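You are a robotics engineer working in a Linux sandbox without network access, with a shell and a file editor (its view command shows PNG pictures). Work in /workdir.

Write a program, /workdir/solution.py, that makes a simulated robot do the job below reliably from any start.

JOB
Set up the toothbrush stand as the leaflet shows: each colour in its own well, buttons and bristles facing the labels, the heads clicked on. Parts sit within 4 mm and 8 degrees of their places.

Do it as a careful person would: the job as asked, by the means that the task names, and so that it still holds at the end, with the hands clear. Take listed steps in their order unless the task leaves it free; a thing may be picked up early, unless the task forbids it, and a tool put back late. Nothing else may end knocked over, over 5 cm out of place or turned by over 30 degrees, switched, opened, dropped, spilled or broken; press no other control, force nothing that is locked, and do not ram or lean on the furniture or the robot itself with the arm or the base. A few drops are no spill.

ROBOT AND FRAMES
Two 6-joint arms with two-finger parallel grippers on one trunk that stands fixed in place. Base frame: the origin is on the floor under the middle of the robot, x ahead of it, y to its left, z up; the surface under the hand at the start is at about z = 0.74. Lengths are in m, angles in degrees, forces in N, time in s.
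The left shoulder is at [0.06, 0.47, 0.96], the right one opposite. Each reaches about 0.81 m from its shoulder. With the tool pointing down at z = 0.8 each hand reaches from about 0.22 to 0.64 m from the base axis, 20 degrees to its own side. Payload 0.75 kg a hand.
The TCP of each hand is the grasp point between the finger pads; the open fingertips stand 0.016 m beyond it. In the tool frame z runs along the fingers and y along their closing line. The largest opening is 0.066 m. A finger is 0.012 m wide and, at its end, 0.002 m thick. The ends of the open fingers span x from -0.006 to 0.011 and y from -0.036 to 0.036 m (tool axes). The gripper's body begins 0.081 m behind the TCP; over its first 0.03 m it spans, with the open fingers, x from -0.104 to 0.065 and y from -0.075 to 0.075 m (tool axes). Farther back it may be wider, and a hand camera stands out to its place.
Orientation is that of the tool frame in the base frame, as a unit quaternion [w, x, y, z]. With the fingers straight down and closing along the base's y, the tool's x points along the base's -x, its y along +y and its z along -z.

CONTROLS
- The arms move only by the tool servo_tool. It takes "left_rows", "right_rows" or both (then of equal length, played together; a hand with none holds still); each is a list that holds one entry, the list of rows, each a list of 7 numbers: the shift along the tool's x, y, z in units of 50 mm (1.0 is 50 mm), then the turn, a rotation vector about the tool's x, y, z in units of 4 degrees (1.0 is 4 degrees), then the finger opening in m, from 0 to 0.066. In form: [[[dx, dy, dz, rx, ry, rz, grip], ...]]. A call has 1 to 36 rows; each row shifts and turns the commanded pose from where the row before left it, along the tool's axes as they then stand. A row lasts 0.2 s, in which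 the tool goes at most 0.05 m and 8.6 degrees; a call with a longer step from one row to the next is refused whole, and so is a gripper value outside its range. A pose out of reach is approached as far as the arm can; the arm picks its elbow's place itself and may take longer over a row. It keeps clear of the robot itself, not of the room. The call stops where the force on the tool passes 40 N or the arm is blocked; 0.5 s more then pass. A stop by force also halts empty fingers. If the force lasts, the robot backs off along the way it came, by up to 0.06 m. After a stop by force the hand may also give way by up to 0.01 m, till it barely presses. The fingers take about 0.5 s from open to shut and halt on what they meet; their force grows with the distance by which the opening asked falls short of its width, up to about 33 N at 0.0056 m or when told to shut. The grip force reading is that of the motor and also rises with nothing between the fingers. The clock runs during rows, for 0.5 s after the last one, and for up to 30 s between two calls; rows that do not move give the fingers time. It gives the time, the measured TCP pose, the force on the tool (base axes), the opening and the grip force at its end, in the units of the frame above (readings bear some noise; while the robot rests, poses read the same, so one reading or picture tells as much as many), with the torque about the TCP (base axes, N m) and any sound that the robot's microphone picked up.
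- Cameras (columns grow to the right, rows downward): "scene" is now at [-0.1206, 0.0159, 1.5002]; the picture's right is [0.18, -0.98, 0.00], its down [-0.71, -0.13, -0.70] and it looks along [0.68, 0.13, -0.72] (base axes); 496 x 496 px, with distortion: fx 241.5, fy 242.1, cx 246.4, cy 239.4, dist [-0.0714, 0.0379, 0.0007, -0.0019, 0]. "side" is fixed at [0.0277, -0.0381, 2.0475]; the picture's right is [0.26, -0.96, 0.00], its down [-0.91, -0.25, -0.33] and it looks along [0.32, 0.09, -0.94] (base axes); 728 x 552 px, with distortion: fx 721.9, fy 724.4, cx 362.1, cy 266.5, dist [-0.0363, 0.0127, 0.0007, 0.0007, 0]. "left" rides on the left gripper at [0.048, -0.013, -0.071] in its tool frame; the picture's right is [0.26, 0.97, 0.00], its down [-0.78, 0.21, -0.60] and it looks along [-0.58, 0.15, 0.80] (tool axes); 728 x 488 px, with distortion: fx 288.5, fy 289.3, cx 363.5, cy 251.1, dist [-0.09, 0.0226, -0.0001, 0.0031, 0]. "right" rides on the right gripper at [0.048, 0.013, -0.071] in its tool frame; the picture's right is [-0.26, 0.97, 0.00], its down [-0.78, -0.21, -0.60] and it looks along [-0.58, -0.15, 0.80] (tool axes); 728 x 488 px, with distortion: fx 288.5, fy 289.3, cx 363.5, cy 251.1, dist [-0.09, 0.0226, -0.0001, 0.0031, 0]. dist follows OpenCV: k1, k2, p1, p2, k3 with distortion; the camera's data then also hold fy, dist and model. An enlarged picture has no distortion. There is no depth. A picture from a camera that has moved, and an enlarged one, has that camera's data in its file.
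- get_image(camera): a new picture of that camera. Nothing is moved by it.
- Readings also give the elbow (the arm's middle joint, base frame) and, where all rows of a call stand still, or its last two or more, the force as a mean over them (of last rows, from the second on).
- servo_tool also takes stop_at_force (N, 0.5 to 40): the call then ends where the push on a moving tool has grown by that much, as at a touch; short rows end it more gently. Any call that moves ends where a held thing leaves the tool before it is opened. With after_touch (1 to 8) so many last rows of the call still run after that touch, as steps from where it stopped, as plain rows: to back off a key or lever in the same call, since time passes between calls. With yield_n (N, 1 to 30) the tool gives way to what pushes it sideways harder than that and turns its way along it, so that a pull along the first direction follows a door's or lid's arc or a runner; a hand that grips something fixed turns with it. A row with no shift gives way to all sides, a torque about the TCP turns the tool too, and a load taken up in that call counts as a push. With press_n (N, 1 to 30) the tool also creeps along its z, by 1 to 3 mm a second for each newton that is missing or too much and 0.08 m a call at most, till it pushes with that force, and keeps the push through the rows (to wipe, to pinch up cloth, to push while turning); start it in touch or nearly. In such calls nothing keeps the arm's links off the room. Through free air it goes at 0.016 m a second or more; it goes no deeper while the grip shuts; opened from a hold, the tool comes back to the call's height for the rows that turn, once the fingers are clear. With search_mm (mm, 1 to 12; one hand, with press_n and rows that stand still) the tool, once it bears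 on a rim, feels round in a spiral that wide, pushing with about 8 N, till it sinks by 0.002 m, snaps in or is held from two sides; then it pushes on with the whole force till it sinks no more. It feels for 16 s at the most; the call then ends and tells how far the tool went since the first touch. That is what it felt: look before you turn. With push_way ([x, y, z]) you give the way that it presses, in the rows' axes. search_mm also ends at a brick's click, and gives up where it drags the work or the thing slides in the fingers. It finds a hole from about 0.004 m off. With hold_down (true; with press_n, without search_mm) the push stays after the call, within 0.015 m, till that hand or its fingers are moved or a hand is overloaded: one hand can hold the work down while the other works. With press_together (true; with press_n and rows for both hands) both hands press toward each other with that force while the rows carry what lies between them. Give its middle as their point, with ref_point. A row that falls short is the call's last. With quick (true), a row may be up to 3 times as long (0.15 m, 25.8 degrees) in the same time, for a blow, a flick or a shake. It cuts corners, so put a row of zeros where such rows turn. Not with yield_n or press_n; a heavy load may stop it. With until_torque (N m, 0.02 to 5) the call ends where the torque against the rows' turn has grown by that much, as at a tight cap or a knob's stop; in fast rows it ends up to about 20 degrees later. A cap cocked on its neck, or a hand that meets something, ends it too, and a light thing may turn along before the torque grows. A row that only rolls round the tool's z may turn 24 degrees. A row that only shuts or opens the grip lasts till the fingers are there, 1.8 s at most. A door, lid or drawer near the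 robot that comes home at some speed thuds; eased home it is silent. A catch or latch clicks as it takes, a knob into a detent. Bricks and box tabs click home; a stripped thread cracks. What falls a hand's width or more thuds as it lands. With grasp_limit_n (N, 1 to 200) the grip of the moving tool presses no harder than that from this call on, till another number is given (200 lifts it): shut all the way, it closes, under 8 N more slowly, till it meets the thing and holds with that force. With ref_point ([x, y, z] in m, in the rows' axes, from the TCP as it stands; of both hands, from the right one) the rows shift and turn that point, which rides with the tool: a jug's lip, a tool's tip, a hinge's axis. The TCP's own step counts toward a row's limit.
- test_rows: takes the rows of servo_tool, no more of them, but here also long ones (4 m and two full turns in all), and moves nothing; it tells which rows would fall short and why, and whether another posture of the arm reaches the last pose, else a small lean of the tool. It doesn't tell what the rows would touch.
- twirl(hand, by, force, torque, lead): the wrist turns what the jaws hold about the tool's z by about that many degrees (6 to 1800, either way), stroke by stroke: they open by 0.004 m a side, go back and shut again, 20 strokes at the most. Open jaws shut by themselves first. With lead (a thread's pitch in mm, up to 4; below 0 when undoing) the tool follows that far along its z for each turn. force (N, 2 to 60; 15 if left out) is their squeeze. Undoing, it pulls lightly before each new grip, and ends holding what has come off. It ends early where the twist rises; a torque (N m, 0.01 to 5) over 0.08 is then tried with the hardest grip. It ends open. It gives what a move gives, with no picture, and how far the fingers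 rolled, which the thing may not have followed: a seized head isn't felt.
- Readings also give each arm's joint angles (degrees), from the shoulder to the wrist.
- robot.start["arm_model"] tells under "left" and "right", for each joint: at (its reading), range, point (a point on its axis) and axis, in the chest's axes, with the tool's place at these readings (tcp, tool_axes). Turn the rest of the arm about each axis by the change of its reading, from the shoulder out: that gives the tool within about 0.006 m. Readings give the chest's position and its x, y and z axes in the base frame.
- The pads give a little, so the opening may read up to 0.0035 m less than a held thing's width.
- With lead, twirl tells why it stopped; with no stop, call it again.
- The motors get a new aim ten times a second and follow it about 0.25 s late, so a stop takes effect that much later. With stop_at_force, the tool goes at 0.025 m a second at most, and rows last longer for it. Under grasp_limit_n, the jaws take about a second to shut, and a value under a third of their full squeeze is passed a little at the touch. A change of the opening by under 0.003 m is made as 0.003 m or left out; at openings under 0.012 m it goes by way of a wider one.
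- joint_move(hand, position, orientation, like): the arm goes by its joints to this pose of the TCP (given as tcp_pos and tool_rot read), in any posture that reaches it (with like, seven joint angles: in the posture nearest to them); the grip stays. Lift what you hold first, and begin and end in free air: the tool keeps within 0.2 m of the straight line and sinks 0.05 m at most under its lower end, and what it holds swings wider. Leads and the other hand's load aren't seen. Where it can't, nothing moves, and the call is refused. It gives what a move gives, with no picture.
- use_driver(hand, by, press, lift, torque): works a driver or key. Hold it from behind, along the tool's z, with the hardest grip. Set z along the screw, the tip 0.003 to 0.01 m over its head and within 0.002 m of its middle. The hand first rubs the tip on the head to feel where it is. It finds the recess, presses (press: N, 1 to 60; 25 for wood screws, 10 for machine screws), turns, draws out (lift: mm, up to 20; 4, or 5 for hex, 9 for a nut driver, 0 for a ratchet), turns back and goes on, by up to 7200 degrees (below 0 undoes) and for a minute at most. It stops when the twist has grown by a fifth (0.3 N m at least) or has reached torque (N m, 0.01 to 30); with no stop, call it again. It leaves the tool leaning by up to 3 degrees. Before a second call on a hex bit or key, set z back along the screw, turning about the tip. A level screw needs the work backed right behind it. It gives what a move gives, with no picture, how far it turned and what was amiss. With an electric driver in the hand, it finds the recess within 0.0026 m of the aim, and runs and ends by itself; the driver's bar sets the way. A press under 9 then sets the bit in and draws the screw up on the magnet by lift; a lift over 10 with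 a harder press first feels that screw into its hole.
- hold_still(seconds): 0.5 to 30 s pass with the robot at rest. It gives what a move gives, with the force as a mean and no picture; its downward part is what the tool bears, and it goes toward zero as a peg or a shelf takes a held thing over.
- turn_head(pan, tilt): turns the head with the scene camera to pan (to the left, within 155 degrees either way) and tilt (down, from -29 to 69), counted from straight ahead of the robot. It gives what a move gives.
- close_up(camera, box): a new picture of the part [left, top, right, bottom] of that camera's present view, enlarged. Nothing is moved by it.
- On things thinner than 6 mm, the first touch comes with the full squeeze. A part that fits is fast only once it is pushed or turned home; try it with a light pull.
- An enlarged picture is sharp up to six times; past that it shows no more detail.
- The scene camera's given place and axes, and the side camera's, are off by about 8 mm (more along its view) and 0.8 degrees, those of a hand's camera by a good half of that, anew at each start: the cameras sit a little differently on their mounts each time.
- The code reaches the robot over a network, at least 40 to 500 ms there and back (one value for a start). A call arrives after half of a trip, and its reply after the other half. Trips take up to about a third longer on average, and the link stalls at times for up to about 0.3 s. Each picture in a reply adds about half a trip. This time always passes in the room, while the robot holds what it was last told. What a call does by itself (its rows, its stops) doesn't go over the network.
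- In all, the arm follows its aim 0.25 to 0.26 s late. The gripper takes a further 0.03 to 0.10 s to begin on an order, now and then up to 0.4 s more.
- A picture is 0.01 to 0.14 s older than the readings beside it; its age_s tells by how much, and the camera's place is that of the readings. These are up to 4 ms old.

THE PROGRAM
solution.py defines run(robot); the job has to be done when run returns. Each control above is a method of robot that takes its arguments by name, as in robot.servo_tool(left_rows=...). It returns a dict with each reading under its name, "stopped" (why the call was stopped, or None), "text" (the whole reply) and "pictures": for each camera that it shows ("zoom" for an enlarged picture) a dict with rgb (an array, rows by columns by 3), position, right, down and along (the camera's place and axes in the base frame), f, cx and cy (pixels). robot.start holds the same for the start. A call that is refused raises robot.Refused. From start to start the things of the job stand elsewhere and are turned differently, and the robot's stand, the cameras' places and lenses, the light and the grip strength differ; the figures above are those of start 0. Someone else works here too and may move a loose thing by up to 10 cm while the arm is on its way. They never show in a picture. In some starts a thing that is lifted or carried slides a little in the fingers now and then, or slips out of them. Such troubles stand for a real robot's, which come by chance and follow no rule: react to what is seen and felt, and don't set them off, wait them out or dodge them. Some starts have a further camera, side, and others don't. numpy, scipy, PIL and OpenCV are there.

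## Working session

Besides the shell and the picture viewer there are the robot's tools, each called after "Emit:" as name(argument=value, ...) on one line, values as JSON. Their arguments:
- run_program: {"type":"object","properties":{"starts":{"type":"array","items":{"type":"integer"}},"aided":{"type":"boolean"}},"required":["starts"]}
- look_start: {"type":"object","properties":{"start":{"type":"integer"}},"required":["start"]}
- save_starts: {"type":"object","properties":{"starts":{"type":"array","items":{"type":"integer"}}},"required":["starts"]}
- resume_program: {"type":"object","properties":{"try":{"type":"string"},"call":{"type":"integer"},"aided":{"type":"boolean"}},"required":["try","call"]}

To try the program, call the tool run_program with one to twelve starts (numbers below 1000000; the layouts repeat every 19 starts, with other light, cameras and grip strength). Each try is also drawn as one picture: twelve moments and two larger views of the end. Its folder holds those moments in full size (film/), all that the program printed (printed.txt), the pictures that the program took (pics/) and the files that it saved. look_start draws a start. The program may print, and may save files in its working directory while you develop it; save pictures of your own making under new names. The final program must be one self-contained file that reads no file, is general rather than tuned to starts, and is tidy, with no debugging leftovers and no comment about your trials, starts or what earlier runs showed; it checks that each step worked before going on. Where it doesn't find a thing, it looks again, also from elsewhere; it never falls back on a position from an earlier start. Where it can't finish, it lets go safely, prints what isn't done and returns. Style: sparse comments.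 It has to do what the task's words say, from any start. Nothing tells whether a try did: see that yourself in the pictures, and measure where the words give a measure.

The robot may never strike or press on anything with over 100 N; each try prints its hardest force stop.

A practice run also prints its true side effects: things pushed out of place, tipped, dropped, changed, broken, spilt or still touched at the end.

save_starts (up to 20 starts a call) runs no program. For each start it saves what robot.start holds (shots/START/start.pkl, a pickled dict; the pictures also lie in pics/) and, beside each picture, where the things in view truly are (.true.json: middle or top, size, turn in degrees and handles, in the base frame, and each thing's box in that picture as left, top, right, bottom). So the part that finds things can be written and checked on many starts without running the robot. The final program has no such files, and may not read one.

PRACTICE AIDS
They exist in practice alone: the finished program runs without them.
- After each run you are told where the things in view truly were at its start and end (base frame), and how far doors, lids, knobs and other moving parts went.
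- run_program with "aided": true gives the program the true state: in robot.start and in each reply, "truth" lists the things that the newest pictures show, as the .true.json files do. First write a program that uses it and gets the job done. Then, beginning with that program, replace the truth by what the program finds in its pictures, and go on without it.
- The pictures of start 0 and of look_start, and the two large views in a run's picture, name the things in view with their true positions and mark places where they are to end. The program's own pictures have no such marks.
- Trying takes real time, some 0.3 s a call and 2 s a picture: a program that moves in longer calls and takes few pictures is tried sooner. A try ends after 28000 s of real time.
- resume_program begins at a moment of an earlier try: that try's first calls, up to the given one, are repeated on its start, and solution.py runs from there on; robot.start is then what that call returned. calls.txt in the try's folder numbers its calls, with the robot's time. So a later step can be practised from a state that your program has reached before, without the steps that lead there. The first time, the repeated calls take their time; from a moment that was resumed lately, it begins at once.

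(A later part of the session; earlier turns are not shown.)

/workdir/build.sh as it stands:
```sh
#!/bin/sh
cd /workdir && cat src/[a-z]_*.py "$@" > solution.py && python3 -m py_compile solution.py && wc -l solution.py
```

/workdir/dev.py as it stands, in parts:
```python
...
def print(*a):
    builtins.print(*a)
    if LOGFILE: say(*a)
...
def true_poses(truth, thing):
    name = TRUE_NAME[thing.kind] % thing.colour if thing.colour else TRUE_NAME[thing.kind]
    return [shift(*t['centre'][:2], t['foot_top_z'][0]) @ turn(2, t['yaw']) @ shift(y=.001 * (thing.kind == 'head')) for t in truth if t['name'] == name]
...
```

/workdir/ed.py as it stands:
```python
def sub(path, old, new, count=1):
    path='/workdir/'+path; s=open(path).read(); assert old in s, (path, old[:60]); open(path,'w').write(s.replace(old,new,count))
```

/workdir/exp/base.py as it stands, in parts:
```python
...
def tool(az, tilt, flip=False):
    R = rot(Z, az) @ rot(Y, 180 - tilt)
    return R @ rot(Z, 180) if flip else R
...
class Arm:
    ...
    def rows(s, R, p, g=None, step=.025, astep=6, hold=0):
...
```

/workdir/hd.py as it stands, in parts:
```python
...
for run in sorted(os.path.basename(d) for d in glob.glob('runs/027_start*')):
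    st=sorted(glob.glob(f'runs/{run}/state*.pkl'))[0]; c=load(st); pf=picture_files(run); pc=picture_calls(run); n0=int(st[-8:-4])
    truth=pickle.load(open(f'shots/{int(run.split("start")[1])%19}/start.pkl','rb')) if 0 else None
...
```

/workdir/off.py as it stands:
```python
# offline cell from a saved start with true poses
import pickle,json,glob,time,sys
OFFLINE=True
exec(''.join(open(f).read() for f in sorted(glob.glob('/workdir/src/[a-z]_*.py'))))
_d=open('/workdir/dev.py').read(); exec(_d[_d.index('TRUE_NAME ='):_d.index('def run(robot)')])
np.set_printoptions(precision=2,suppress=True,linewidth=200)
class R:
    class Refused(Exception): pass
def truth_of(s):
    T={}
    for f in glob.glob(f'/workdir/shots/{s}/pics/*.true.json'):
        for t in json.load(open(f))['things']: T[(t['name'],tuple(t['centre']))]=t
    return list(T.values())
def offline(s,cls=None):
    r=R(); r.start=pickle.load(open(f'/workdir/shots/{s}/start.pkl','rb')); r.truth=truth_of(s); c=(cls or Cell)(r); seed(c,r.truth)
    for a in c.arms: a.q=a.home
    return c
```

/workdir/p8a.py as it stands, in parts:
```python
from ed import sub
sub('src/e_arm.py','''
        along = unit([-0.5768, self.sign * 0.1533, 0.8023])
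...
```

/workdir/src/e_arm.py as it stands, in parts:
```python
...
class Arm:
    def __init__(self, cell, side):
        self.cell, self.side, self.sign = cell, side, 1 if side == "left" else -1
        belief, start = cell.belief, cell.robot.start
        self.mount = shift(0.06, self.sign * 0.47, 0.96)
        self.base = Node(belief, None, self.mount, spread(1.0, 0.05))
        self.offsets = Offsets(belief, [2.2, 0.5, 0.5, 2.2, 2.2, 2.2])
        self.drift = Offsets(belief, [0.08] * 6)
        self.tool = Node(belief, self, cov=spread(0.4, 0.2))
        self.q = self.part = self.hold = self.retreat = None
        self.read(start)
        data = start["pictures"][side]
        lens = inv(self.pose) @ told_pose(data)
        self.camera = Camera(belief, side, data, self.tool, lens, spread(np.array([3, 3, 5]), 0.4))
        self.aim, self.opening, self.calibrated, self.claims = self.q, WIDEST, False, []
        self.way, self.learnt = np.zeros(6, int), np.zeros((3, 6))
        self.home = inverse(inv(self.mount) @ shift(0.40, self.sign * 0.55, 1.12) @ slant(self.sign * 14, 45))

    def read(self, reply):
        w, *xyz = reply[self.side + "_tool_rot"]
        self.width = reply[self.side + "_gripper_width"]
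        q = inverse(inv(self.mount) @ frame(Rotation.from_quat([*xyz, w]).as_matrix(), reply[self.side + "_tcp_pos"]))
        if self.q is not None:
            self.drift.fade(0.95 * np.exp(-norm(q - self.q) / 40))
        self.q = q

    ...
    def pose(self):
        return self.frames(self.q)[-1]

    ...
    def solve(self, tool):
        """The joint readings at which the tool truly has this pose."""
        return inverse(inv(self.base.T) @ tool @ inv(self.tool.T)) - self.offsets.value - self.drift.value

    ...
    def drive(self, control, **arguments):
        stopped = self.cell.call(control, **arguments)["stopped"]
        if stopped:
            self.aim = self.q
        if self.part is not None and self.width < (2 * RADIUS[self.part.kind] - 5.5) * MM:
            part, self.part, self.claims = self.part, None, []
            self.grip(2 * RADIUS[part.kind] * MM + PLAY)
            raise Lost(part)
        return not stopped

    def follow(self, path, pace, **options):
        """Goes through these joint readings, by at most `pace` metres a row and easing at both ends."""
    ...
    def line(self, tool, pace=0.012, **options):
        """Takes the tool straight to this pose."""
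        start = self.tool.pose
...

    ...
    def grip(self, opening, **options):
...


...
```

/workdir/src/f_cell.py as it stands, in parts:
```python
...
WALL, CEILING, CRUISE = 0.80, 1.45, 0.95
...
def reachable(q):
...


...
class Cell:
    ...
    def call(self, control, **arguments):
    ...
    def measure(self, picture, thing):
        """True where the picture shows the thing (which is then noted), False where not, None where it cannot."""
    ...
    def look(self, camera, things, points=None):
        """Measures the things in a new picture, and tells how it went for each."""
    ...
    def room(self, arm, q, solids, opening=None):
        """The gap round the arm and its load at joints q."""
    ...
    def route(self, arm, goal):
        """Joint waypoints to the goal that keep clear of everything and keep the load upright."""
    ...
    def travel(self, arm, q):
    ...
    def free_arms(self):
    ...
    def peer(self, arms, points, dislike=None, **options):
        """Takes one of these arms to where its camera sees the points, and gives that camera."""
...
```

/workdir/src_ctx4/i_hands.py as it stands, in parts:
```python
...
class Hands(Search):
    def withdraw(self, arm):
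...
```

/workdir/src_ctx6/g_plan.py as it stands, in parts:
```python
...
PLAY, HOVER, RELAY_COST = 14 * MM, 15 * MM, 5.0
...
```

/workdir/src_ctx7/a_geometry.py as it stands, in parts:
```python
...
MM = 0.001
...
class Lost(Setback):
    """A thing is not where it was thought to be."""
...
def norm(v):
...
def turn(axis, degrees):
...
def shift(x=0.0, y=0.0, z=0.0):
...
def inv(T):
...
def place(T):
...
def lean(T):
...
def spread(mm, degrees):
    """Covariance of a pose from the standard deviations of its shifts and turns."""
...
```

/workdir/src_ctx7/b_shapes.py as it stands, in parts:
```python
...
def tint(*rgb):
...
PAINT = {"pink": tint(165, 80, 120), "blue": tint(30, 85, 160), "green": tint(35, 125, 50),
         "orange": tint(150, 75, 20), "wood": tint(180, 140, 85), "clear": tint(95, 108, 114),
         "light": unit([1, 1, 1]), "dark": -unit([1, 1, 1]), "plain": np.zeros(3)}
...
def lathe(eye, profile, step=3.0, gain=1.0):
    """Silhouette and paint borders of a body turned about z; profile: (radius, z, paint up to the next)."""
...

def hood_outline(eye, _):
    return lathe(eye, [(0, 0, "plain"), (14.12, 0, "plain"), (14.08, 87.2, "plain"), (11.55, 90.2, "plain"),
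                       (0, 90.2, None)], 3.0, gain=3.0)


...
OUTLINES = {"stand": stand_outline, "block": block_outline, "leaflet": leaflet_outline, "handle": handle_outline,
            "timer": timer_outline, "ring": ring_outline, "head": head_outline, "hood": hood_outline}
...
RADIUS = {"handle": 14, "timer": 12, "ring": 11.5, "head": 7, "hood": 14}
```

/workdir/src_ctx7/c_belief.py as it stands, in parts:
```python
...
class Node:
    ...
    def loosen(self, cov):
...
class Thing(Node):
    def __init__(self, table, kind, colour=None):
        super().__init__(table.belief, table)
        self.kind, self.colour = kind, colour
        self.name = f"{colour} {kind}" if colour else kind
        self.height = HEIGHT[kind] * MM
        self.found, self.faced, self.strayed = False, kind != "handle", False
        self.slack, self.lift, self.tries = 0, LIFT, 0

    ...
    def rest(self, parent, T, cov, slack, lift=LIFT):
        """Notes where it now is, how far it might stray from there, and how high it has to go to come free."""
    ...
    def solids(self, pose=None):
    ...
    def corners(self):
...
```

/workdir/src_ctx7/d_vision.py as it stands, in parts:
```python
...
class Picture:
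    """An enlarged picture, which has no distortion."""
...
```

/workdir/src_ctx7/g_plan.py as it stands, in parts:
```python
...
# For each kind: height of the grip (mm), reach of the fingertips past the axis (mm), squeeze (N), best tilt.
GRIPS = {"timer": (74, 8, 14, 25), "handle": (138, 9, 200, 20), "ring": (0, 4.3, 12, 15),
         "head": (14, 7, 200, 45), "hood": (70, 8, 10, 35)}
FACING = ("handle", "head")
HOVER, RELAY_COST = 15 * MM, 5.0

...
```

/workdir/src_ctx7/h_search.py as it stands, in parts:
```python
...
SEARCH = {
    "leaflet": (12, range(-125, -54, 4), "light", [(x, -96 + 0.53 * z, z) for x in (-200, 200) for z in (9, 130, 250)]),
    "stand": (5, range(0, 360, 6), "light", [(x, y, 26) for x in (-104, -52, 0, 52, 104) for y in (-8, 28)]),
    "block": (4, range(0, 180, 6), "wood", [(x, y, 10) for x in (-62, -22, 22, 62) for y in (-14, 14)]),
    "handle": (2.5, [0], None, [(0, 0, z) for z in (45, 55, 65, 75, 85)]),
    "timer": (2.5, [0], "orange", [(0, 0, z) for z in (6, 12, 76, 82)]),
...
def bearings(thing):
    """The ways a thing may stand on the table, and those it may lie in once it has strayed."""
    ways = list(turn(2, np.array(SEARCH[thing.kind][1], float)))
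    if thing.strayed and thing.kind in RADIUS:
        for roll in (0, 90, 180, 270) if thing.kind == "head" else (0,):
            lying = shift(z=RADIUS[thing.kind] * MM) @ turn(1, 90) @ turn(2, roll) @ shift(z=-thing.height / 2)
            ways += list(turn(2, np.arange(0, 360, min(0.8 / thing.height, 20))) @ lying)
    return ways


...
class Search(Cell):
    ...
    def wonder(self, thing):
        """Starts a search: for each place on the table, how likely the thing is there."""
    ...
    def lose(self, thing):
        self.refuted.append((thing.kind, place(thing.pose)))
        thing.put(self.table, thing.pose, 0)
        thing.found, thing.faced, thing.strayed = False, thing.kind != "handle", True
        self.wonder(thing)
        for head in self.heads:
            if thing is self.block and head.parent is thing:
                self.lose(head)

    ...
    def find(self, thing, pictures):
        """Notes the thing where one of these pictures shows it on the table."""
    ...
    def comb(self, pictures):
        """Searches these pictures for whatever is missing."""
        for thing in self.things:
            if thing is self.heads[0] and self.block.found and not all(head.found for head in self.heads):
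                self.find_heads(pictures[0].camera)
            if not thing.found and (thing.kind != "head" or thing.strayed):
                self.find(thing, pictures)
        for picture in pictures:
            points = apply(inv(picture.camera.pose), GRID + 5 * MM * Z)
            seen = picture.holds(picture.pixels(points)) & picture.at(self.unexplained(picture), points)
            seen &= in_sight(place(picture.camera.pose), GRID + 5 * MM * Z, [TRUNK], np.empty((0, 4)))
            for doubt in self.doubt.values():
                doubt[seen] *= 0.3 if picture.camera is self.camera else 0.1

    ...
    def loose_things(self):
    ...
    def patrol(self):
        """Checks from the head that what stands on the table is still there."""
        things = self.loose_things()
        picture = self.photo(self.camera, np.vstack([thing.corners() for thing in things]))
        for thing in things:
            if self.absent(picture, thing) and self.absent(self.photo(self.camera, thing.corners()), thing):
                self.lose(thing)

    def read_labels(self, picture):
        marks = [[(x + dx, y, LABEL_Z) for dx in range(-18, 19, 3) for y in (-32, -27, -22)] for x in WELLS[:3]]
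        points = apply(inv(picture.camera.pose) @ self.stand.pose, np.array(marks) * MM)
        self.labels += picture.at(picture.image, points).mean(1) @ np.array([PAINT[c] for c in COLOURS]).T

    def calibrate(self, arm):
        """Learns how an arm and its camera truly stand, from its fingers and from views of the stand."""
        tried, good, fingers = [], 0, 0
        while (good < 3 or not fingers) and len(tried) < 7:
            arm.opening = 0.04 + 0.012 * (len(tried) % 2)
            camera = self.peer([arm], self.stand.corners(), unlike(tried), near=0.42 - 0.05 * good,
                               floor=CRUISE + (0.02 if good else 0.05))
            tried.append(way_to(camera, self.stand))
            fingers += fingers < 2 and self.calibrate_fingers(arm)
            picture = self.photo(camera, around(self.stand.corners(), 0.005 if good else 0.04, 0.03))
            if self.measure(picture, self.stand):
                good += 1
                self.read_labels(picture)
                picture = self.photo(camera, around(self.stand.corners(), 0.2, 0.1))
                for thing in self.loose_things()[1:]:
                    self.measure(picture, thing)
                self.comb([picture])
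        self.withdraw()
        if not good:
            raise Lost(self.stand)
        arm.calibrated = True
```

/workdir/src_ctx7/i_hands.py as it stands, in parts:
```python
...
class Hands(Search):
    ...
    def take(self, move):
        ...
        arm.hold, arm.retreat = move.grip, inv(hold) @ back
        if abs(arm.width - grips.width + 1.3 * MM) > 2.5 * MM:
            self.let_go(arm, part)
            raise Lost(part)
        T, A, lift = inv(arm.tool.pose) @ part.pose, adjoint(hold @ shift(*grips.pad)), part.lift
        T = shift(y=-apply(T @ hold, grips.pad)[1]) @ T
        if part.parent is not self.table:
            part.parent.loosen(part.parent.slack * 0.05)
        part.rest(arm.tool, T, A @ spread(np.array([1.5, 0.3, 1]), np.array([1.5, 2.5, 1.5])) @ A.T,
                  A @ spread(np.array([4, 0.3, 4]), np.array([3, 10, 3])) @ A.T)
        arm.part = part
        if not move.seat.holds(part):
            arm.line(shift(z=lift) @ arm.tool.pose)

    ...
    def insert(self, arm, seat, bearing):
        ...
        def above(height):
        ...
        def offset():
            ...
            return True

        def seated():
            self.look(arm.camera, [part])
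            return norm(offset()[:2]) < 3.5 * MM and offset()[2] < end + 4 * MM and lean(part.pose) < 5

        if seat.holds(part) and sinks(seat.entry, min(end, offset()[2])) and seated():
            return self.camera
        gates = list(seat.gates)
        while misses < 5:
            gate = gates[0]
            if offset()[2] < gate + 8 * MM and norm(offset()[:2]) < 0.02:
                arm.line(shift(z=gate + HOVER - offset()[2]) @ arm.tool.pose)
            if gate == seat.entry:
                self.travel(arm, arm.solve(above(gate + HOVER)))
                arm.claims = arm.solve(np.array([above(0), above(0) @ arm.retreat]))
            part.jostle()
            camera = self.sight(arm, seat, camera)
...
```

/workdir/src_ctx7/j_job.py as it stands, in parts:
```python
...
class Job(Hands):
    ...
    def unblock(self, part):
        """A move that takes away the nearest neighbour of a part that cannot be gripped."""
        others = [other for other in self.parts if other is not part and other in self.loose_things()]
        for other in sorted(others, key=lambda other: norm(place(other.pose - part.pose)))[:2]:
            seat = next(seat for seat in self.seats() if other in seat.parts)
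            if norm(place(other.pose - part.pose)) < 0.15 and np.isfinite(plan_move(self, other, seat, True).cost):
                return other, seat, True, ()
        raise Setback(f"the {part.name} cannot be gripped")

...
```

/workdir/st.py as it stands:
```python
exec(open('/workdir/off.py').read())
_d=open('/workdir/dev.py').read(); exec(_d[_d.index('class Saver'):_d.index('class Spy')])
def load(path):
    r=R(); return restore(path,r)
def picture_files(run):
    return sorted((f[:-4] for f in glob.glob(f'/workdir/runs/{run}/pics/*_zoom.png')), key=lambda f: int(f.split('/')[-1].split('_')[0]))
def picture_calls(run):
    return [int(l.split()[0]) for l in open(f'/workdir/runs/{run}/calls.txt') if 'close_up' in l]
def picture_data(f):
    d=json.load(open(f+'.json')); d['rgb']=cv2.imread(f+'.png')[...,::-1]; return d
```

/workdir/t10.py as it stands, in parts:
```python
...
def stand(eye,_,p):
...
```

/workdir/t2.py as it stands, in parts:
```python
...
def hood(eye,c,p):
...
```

```bash
cd /workdir && cat > hf.py <<'E'
exec(open('st.py').read())
import os,pickle
plain=OUTLINES['hood']
def variant(gain,fg):
    def f(eye,_):
        p='clear'; rows=lathe(eye, [(0, 0, p), (14.12, 0, p), (14.08, 87.2, p), (11.55, 90.2, p),(0, 90.2, None)], 3.0, gain=gain)
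        rows[rows[:,2]<5,9:]=[*PAINT['dark'],fg]
        return rows
    return f
V={'plain':(plain,plain),'scan3':(variant(3,1.5),plain),'scan45':(variant(4.5,2),plain),'both45':(variant(4.5,2),variant(4.5,2))}
_scan=Search.scan
def scan(s,p,t):
    OUTLINES['hood']=CUR[0]; r=_scan(s,p,t); OUTLINES['hood']=CUR[1]; SC.append(r); return r
Search.scan=scan
for run in sorted(os.path.basename(d) for d in glob.glob('runs/02[67]_start*')):
    st=sorted(glob.glob(f'runs/{run}/state*.pkl'))[0]; pf=picture_files(run); out=[]
    for name,CUR in V.items():
        c=load(st); SC=[]
        tp=true_poses(c.robot.truth,c.hoods[0]); off=c.stand.pose@inv(true_poses(c.robot.truth,c.stand)[0]); off[2,3]=0
        tp=[place(off@T) for T in tp]
        for a in c.arms: a.q=a.home
        ps=[Picture(c.camera,picture_data(pf[k])) for k in (1,2,3)]
        for h in c.hoods: h.found=False; h.strayed=False
        e=[]
        for h in c.hoods:
            c.find(h,ps); e.append(f'{min(norm((place(h.pose)-t)[:2]) for t in tp)*1e3:3.0f}' if h.found else '  -')
        first=[g for r in SC[:3] for g in r]
        tr=[max([s for s,T in first if norm((place(T)-t)[:2])<.008],default=0) for t in tp]; fa=max([s for s,T in first if min(norm((place(T)-t)[:2]) for t in tp)>.015],default=0)
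        out.append(name+' '+''.join(e)+' ['+' '.join(f'{v:.2f}'[1:] for v in sorted(tr))+f'|{fa:.2f}]')
    print(run[4:],' '.join(out),flush=True)
E
OMP_NUM_THREADS=1 timeout 560 python3 hf.py
```

```text
start16 plain   3  1  1 [.60 .63 .70|0.50] scan3   3  1  1 [.40 .45 .55|0.25] scan45   3  1  1 [.00 .54 .62|0.30] both45   3  0  - [.47 .52 .62|0.31]
start2 plain   1  2  1 [.58 .63 .65|0.54] scan3   1  2  1 [.46 .46 .60|0.38] scan45   1  2  1 [.54 .55 .68|0.45] both45   1  3  1 [.53 .56 .68|0.42]
start3 plain   2  1  1 [.63 .64 .65|0.55] scan3   1  1  1 [.52 .55 .56|0.29] scan45   1  1  1 [.58 .62 .63|0.44] both45   1  2  1 [.58 .61 .62|0.38]
start8 plain   3  3  4 [.67 .68 .75|0.56] scan3   3  3  4 [.50 .56 .57|0.37] scan45   3  3  4 [.61 .64 .65|0.41] both45   3  3  3 [.59 .63 .64|0.40]
start39 plain   1  2  3 [.64 .69 .79|0.54] scan3   1  2  2 [.58 .59 .64|0.41] scan45   1  2  2 [.65 .67 .72|0.47] both45   1  2  1 [.66 .68 .72|0.45]
start42 plain   1  3  1 [.54 .62 .71|0.59] scan3   1  1  2 [.47 .60 .60|0.52] scan45   1  1  2 [.53 .67 .67|0.58] both45   1  2  2 [.54 .67 .68|0.58]
start43 plain   3  3  2 [.47 .68 .73|0.51] scan3   3  3  2 [.45 .60 .63|0.35] scan45   3  3  2 [.53 .66 .70|0.38] both45   2  3  3 [.52 .68 .70|0.39]
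start44 plain   3  3 16 [.00 .57 .64|0.54] scan3   3  3  - [.32 .44 .55|0.26] scan45   3  1  - [.35 .54 .62|0.32] both45   1  3  - [.37 .52 .63|0.31]
start45 plain   1  3 26 [.56 .65 .69|0.56] scan3   1  3  0 [.46 .47 .48|0.26] scan45   1  3  0 [.54 .54 .58|0.30] both45   2  2  2 [.55 .55 .57|0.30]
start47 plain   1  2  - [.00 .60 .61|0.34] scan3   1  -  - [.00 .38 .52|0.26] scan45   1  2  - [.00 .46 .62|0.29] both45   1  -  - [.00 .45 .60|0.30]
start48 plain   1  1  1 [.54 .66 .74|0.54] scan3   1  1  1 [.48 .50 .53|0.39] scan45   1  1  1 [.57 .57 .62|0.48] both45   1  1  1 [.56 .59 .62|0.48]
start49 plain   4  2  5 [.49 .63 .67|0.00] scan3   3  4  1 [.50 .54 .55|0.00] scan45   3  4  1 [.55 .61 .65|0.00] both45   3  2  3 [.57 .61 .64|0.00]
start50 plain   2  2  2 [.61 .65 .70|0.28] scan3   2  2  2 [.43 .57 .57|0.48] scan45   2  2  2 [.50 .64 .66|0.53] both45   2  2  2 [.52 .65 .67|0.52]
start51 plain   3  1  1 [.61 .64 .65|0.48] scan3   3  1  1 [.48 .53 .57|0.27] scan45   3  1  1 [.58 .61 .65|0.31] both45   3  0  1 [.57 .61 .65|0.35]
start52 plain   3  2  1 [.53 .70 .77|0.60] scan3   3  2  2 [.48 .49 .58|0.30] scan45   3  2  2 [.54 .57 .64|0.35] both45   3  3  2 [.55 .61 .65|0.34]
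start53 plain   1  2369 [.63 .67 .70|0.54] scan3   1  2  2 [.53 .57 .57|0.36] scan45   1  2  2 [.60 .62 .66|0.26] both45   2  2  2 [.61 .64 .66|0.30]
```

```bash
cd /workdir && for d in runs/027_start*; do awk -v d=$d '/^TAKE/{exit} /NO /{print d, $0}' $d/log.txt; done; echo; for d in runs/027_start*; do awk -v d=$d '/^TAKE/{t=1} t&&/NO /{print d, $0}' $d/log.txt; done | cut -c6-140
```

```text
runs/027_start49     m 7 left hood: NO q0.38 s3 n84 d0.0 true[22.2  6.9 -0.  -0. ]

027_start45     m 41 left blue handle: NO q0.36 s6 n152 d0.0 true[11.8 -3.7 19.5 -4.9]
027_start49     m 171 left hood: NO q0.39 s4 n84 d0.0 true[45.7 12.3  0.  -0. ]
027_start50     m 82 left green ring: NO q0.03 s1 n38 d0.0 true[ -0. -70.   0.  -0.]
```

```bash
cd /workdir && cat > p8b.py <<'E'
from ed import sub
# hoods
sub('src/b_shapes.py','''def hood_outline(eye, _):
    return lathe(eye, [(0, 0, "plain"), (14.12, 0, "plain"), (14.08, 87.2, "plain"), (11.55, 90.2, "plain"),
                       (0, 90.2, None)], 3.0, gain=3.0)
''','''def hood_outline(eye, hood):
    """Any faint edge will do to follow a clear hood; to find it, the edges also have to show its tint."""
    paint, gain = ("plain", 3.0) if hood.found else ("clear", 4.5)
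    rows = lathe(eye, [(0, 0, paint), (14.12, 0, paint), (14.08, 87.2, paint), (11.55, 90.2, paint), (0, 90.2, None)],
                 3.0, gain)
    if not hood.found:
        rows[rows[:, 2] < 5, 9:] = [*PAINT["dark"], 2.0]
    return rows
''')
sub('src/c_belief.py','''        self.found, self.faced, self.strayed = False, kind != "handle", False
''','''        self.found = self.strayed = self.fallen = False
        self.faced = kind != "handle"
''')
sub('src/h_search.py','''    """The ways a thing may stand on the table, and those it may lie in once it has strayed."""
    ways = list(turn(2, np.array(SEARCH[thing.kind][1], float)))
    if thing.strayed and thing.kind in RADIUS:''','''    """The ways a thing may stand on the table, and those it may lie in if it has fallen."""
    ways = list(turn(2, np.array(SEARCH[thing.kind][1], float)))
    if thing.fallen and thing.kind in RADIUS:''')
sub('src/h_search.py','''        self.refuted.append((thing.kind, place(thing.pose)))
''','''        self.refuted.append((thing.kind, place(thing.pose)))
        thing.fallen |= thing.parent not in (self.table, self.block)
''')
sub('src/h_search.py','''(thing.kind != "head" or thing.strayed):''','''(thing.kind != "head" or thing.strayed or thing.fallen):''')
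sub('src/h_search.py','''                for thing in self.loose_things()[1:]:
                    self.measure(picture, thing)
''','''                for thing in self.loose_things()[1:]:
                    if self.measure(picture, thing) is False:
                        self.lose(thing)
''')
sub('src/h_search.py','''    def read_labels(self, picture):''','''    def verify(self, part):
        """Makes sure from close above that a part is where it is thought to be."""
        camera = self.peer(self.free_arms(), part.corners(), lambda ways: 4 * (1 - ways[:, 2]), but=[part], floor=CRUISE)
        if self.look(camera, [part]) != [True]:
            raise Lost(part)
        self.withdraw()

    def read_labels(self, picture):''')
sub('src/j_job.py','''            for thing in things:
                self.wonder(thing)
''','''            for thing in things:
                thing.fallen = True
                self.wonder(thing)
''')
sub('src/j_job.py','''        others = [other for other in self.parts if other is not part and other in self.loose_things()]
''','''        self.verify(part)
        others = [other for other in self.parts if other is not part and other in self.loose_things()]
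''')
# slides
sub('src/e_arm.py','''        if self.part is not None and self.width < (2 * RADIUS[self.part.kind] - 5.5) * MM:
            part, self.part, self.claims = self.part, None, []
            self.grip(2 * RADIUS[part.kind] * MM + PLAY)
            raise Lost(part)
        return not stopped
''','''        if self.part is not None and self.width < self.held_width - 3 * MM:
            self.feel()
        return not stopped

    def feel(self):
        """Tells whether the part has left the narrowing fingers, or has only slid to a thinner place."""
        self.cell.call("hold_still", seconds=1.5)
        part, self.held_width = self.part, self.width
        if self.width < 3 * MM:
            self.part, self.claims = None, []
            self.grip(2 * RADIUS[part.kind] * MM + PLAY)
            raise Lost(part)
        part.loosen(part.slack)
''')
sub('src/e_arm.py','''        self.q = self.part = self.hold = self.retreat = None
''','''        self.q = self.part = self.hold = self.held_width = self.retreat = None
''')
sub('src/g_plan.py','"handle": (138, 9, 200, 20)','"handle": (130, 9, 200, 20)')
sub('src/g_plan.py','HOVER, RELAY_COST = 15 * MM, 5.0','HOVER, SLIDE, RELAY_COST = 15 * MM, 22 * MM, 5.0')
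sub('src/i_hands.py','''        part.rest(arm.tool, T, A @ spread(np.array([1.5, 0.3, 1]), np.array([1.5, 2.5, 1.5])) @ A.T,
                  A @ spread(np.array([4, 0.3, 4]), np.array([3, 10, 3])) @ A.T)
        arm.part = part
''','''        slide = spread(Z * min(SLIDE / 2, part.height / 6) / MM, 0)
        part.rest(arm.tool, T, A @ spread([1.5, 0.3, 1], [1.5, 2.5, 1.5]) @ A.T,
                  A @ spread([4, 0.3, 4], [3, 10, 3]) @ A.T + slide)
        arm.part, arm.held_width = part, arm.width
''')
sub('src/i_hands.py','''            return norm(offset()[:2]) < 3.5 * MM and offset()[2] < end + 4 * MM and lean(part.pose) < 5
''','''            leeway = (12 if seat.host is self.table else 5.5) * MM
            return norm(offset()[:2]) < leeway and offset()[2] < end + 4 * MM and lean(part.pose) < 5
''')
sub('src/i_hands.py','''        gates = list(seat.gates)
''','''        gates, high = list(seat.gates), arm.solve(above(seat.entry + HOVER + SLIDE))
        if norm(offset()[:2]) > 0.02 and reachable(high) and self.room(arm, high, self.solids([part])) > 5 * MM:
            self.travel(arm, high)
            self.look(arm.camera, [part])
''')
E
python3 p8b.py && sed -i 's/spread(np.array(\(\[[^]]*\]\)), np.array(\(\[[^]]*\]\)))/spread(\1, \2)/g; s/spread(np.array(\(\[[^]]*\]\)),/spread(\1,/g' src/*.py && grep -n "spread(" src/*.py | cut -c1-170
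```

```text
src/a_geometry.py:116:def spread(mm, degrees):
src/d_vision.py:104:        self.cov = cov + spread(0.02, 0.005)
src/d_vision.py:168:        shared = spread(blur / MM, np.degrees(1.5 * blur / size))
src/e_arm.py:18:        self.base = Node(belief, None, self.mount, spread(1.0, 0.05))
src/e_arm.py:21:        self.tool = Node(belief, self, cov=spread(0.4, 0.2))
src/e_arm.py:26:        self.camera = Camera(belief, side, data, self.tool, lens, spread([3, 3, 5], 0.4))
src/f_cell.py:31:        self.camera = Camera(self.belief, "scene", data, None, told_pose(data), spread([7, 7, 12], 0.7))
src/h_search.py:7:IN_SEAT = spread([1.5, 1.5, 7], [2, 2, 10])
src/h_search.py:8:SEATED = spread([0.9, 0.9, 0.4], [0.6, 0.6, 6])
src/h_search.py:40:    cov = spread(0.1, 0.05) if pose[2, 2] > 0.9 else spread(0.5, 1)
src/h_search.py:153:            cov = on_table(pose, 0.7 * step, 5) + spread(0.5, 0.7)
src/h_search.py:180:            head.put(self.block, peg @ turn(2, angle), spread([0.5, 0.5, 0.2], [0.3, 0.3, 1 if square else 6]))
src/h_search.py:205:        part.loosen(spread(0, 5 * Z))
src/i_hands.py:49:        slide = spread(Z * min(SLIDE / 2, part.height / 6) / MM, 0)
src/i_hands.py:50:        part.rest(arm.tool, T, A @ spread([1.5, 0.3, 1], [1.5, 2.5, 1.5]) @ A.T,
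src/i_hands.py:51:                  A @ spread([4, 0.3, 4], [3, 10, 3]) @ A.T + slide)
src/i_hands.py:170:            part.rest(seat.host, seat.T @ turn(2, yaw(held)), spread([0.4, 0.4, 0.5], [0.5, 0.5, 2]),
```

```bash
cd /workdir
(OMP_NUM_THREADS=1 python3 dry.py 0 1 2 3 4 5 6 7 8 9 > /tmp/dryA.txt 2>&1 &) ; OMP_NUM_THREADS=1 timeout 570 python3 dry.py 10 11 12 13 14 15 16 17 18 > /tmp/dryB.txt 2>&1; sleep 30; cat /tmp/dryA.txt /tmp/dryB.txt | cut -c1-420
```

```text
Done.
0 time r t25 c0|hand l t20 c0|hand l t20 c0|hand l t20 c0|ring l t15 c0|ring l t15 c0|ring l t15 c0|head l t30 c0|head r t45 c1|head r t35 c1|hood r t35 c0|hood l t40 c1|hood r t75 c5 {'calls': 477, 'pics': 121} gap 10.8 cpu 27
not in truth leaflet
Done.
1 time r t30 c0|hand l t20 c0|hand l t10 c0|hand l t15 c0|ring l t15 c0|ring l t0 c0|ring l t15 c0|head l t25 c1|head l t35 c0|head r t40 c1|hood l t30 c0|hood r t60 c3|hood r t35 c5 via[0.28 0.14]|hood l t30 c0 {'calls': 505, 'pics': 130} gap 10.1 cpu 45
not in truth leaflet
Done.
2 time r t20 c5 via[ 0.32 -0.1 ]|time l t20 c0|hand l t35 c1|hand l t20 c0|hand l t45 c2|ring l t20 c0|ring l t15 c0|ring l t10 c0|head r t25 c6 via[ 0.28 -0.14]|head l t30 c0|head r t30 c6 via[ 0.32 -0.1 ]|head l t30 c0|head r t30 c6 via[ 0.28 -0.14]|head l t35 c0|hood l t30 c0|hood l t30 c0|hood r t30 c5 via[ 0.36 -0.14]|hood l t35 c0 {'calls': 605, 'pics': 160} gap 10.7 cpu 33
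Done.
3 time l t20 c0|hand l t15 c0|hand l t15 c0|hand l t15 c0|ring l t15 c0|ring l t15 c0|ring l t15 c0|head l t25 c1|head l t15 c4|head l t35 c6 via[0.52 0.42]|head l t30 c0|hood l t30 c0|hood l t30 c0|hood r t25 c5 via[ 0.48 -0.06]|hood l t35 c0 {'calls': 529, 'pics': 137} gap 10.7 cpu 33
not in truth leaflet
Done.
4 time r t25 c0|hand l t20 c0|hand l t20 c0|hand l t15 c0|ring l t15 c0|ring l t20 c0|ring l t25 c0|head l t30 c1|head l t40 c4|head r t45 c1|hood l t30 c0|hood r t35 c5 via[0.36 0.14]|hood l t35 c0|hood r t50 c1 {'calls': 501, 'pics': 128} gap 10.8 cpu 31
not in truth leaflet
NOWAY 10 ['<genexpr>', 'travel', 'withdraw', 'advance'] left None [ -65.   62.   49.   22.  103. -147.] [ 13. -29. 117.   1.  47.  -2.] room [16.6 32. ] [[0.32 0.07 0.79]
 [0.4  0.55 1.12]]
Done.
5 time l t25 c0|hood l t40 c5 via[ 0.28 -0.18]|hand l t15 c0|hand l t15 c0|hand l t15 c0|ring l t15 c0|ring l t15 c0|ring l t15 c0|head l t55 c3|head l t40 c6 via[0.32 0.1 ]|head l t30 c0|head r t40 c6 via[ 0.28 -0.06]|head l t25 c0|hood l t35 c0|hood l t50 c2|hood r t30 c5 via[ 0.44 -0.02]|hood l t30 c0 {'calls': 582, 'pics': 153} gap 10.3 cpu 45
not in truth leaflet
Done.
6 time l t25 c0|hand l t20 c0|hand l t20 c0|hand l t15 c0|ring l t15 c0|ring l t15 c0|ring l t15 c0|head l t20 c1|head l t30 c1|head l t30 c0|hood l t30 c0|hood l t25 c0|hood r t60 c2 {'calls': 477, 'pics': 121} gap 9.4 cpu 20
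not in truth leaflet
Done.
7 time l t30 c0|hand l t25 c0|hand l t20 c0|hand l t15 c0|ring l t15 c0|ring l t20 c0|ring l t30 c1|head l t40 c3|head r t35 c6 via[0.32 0.14]|head l t30 c0|head r t35 c6 via[0.36 0.14]|head l t40 c0|hood l t40 c1|hood l t35 c0|hood l t30 c0 {'calls': 525, 'pics': 135} gap 10.8 cpu 24
Done.
10 time r t45 c1|hand l t20 c0|hand l t15 c0|hand l t20 c0|ring l t15 c0|ring l t15 c0|ring l t15 c0|head l t30 c0|head l t30 c0|head l t50 c2|hood l t35 c0|hood l t35 c0|hood l t45 c0 {'calls': 479, 'pics': 122} gap 10.8 cpu 22
not in truth leaflet
Done.
11 time l t25 c0|hand l t15 c0|hand l t20 c0|hand l t15 c0|ring l t10 c0|ring l t15 c0|ring l t15 c0|head l t30 c0|head r t50 c2|head r t35 c1|hood l t35 c0|hood l t30 c0|hood r t60 c3 {'calls': 475, 'pics': 120} gap 10.0 cpu 31
Done.
12 time l t20 c0|hand l t20 c0|hand l t15 c0|hand l t15 c0|ring l t15 c0|ring l t15 c0|ring l t15 c0|head l t55 c3|head l t30 c1|head r t20 c6 via[ 0.4 -0.3]|head r t50 c0|hood l t35 c0|hood l t50 c2|hood r t50 c1 {'calls': 505, 'pics': 130} gap 10.8 cpu 22
not in truth leaflet
Done.
13 time l t30 c0|hand l t20 c0|hand l t15 c0|hand l t20 c0|ring l t15 c0|ring l t15 c0|ring l t25 c0|head l t25 c0|head l t25 c0|head l t30 c1|hood l t35 c0|hood l t30 c0|hood r t30 c5 via[ 0.44 -0.02]|hood l t30 c0 {'calls': 501, 'pics': 128} gap 10.7 cpu 31
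not in truth leaflet
Done.
14 time r t30 c0|hand l t15 c0|hand l t15 c0|hand l t15 c0|ring l t15 c0|ring r t45 c1|ring l t15 c0|head l t30 c6 via[0.52 0.46]|head l t35 c0|head r t40 c5|head r t40 c1|hood l t25 c0|hood l t30 c0|hood l t30 c0 {'calls': 495, 'pics': 125} gap 10.8 cpu 38
not in truth leaflet
Done.
15 time r t45 c1|hand l t20 c0|hand l t25 c1|hand l t20 c0|ring l t15 c0|(right blind)|ring l t30 c0|ring l t10 c0|head l t25 c1|head l t30 c0|head l t30 c0|hood l t30 c0|hood l t55 c3|hood r t30 c5 via[ 0.48 -0.06]|hood l t35 c0 {'calls': 503, 'pics': 129} gap 10.3 cpu 31
Done.
16 time l t25 c0|hand l t20 c5 via[0.28 0.1 ]|hand r t20 c0|hand l t35 c5|hand l t55 c4|ring l t15 c5 via[0.36 0.06]|ring r t15 c0|ring l t50 c5|ring l t40 c1|head r t40 c3|head r t35 c3|head r t40 c4|hood r t35 c0|hood r t50 c1|hood l t50 c1 {'calls': 529, 'pics': 135} gap 9.9 cpu 21
not in truth leaflet
Done.
17 time l t25 c0|hand l t15 c0|hand l t15 c0|hand l t15 c0|ring l t10 c0|ring l t15 c0|ring l t15 c0|head l t30 c0|head l t30 c0|head l t30 c0|hood l t25 c0|hood l t25 c0|hood l t40 c0 {'calls': 479, 'pics': 122} gap 10.8 cpu 34
not in truth leaflet
Done.
18 time r t25 c0|hand l t15 c0|hand l t20 c0|hand l t15 c0|ring l t15 c0|ring l t15 c0|ring l t15 c0|head r t35 c2|head l t55 c4|head r t30 c1|hood l t30 c0|hood l t30 c0|hood l t25 c0 {'calls': 477, 'pics': 121} gap 10.8 cpu 31
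```

```bash
cd /workdir && tail -n 7 /tmp/dryA.txt | cut -c1-400; python3 - <<'E'
exec(open('off.py').read())
tab=[]
for s in range(19):
    t=[t for t in truth_of(s) if t['name']=='toothbrush stand'][0]; tab.append([round(v,3) for v in t['centre'][:2]])
open('drop.py','w').write('''
# ---- development only: lets parts go on purpose, to practise the recovery
STANDS = np.array(%s)
DROPS = {0: [('handle', 'lift'), ('head', 'lift')], 1: [('timer', 'high'), ('hood', 'lift')], 2: [('ring', 'lift'), ('hood', 'high')],
         3: [('handle', 'high'), ('ring', 'high')], 4: [('head', 'high'), ('hood', 'seat')], 5: [('ring', 'seat'), ('head', 'lift')],
         6: [('timer', 'lift'), ('head', 'seat')], 7: [('timer', 'way'), ('hood', 'way')], 8: [('ring', 'way'), ('head', 'way')],
         9: [('handle', 'seat'), ('head', 'high')], 10: [('handle', 'way'), ('ring', 'lift')], 11: [('timer', 'seat'), ('hood', 'high')]}
PLAN = None
def due(cell, part, phase):
    global PLAN
    if PLAN is None:
        c = [t for t in cell.robot.truth if t['name'] == 'toothbrush stand'][0]['centre'][:2]
        PLAN = list(DROPS.get(int(norm(STANDS - c).argmin()), [])) if 'RESUME' not in globals() else []
    if (part.kind, phase) in PLAN:
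        PLAN.remove((part.kind, phase)); print('  DROP', part.name, phase, 'call', cell.robot.n); return True
def release(arm):
    w = min(arm.width + .008, .066); rows = [[0.] * 6 + [float(w)]] * 5 + [[0.] * 7] * 2
    arm.drive('servo_tool', **{arm.side + '_rows': [rows]})
_take2 = Hands.take
def drop_take(self, move):
    _take2(self, move); arm = move.arm
    if due(self, move.part, 'lift'): release(arm)
    if due(self, move.part, 'high'): arm.line(shift(z=.06) @ arm.tool.pose); release(arm)
    if due(self, move.part, 'way'):
        goal = move.seat.goal(move.bearing) @ shift(z=move.seat.entry + .04) @ inv(move.part.T); way = self.route(arm, arm.solve(goal))
        arm.follow(way[:max(1, len(way) // 2)], .03); release(arm)
Hands.take = drop_take
_sight2 = Hands.sight
def drop_sight(self, arm, seat, camera):
    if seat.host is not self.table and due(self, arm.part, 'seat'): release(arm)
    return _sight2(self, arm, seat, camera)
Hands.sight = drop_sight
''' % tab)
E
./build.sh dev.py drop.py
```

```text
Done.
7 time l t30 c0|hand l t25 c0|hand l t20 c0|hand l t15 c0|ring l t15 c0|ring l t20 c0|ring l t30 c1|head l t40 c3|head r t35 c6 via[0.32 0.14]|head l t30 c0|head r t35 c6 via[0.36 0.14]|head l t40 c0|hood l t40 c1|hood l t35 c0|hood l t30 c0 {'calls': 525, 'pics': 135} gap 10.8 cpu 24
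not in truth leaflet
NOWAY 8 ['<genexpr>', 'travel', 'withdraw', 'advance'] right None [ 51.  37.  96. -27.  73. 145.] [-13. -29. 117.  -1.  47.   2.] room [14.88 32.  ] [[ 0.36 -0.24  0.8 ]
 [ 0.4  -0.55  1.12]]
Done.
8 time r t30 c0|hand l t60 c4|hand l t35 c0|hand l t20 c0|ring r t50 c3|ring l t35 c1|ring l t25 c0|head r t35 c9 via[ 0.36 -0.26]|head r t55 c3|head r t45 c3|head r t45 c1|hood r t60 c2|hood l t50 c1|hood l t35 c0 {'calls': 502, 'pics': 128} gap 10.8 cpu 38
2208 solution.py
```

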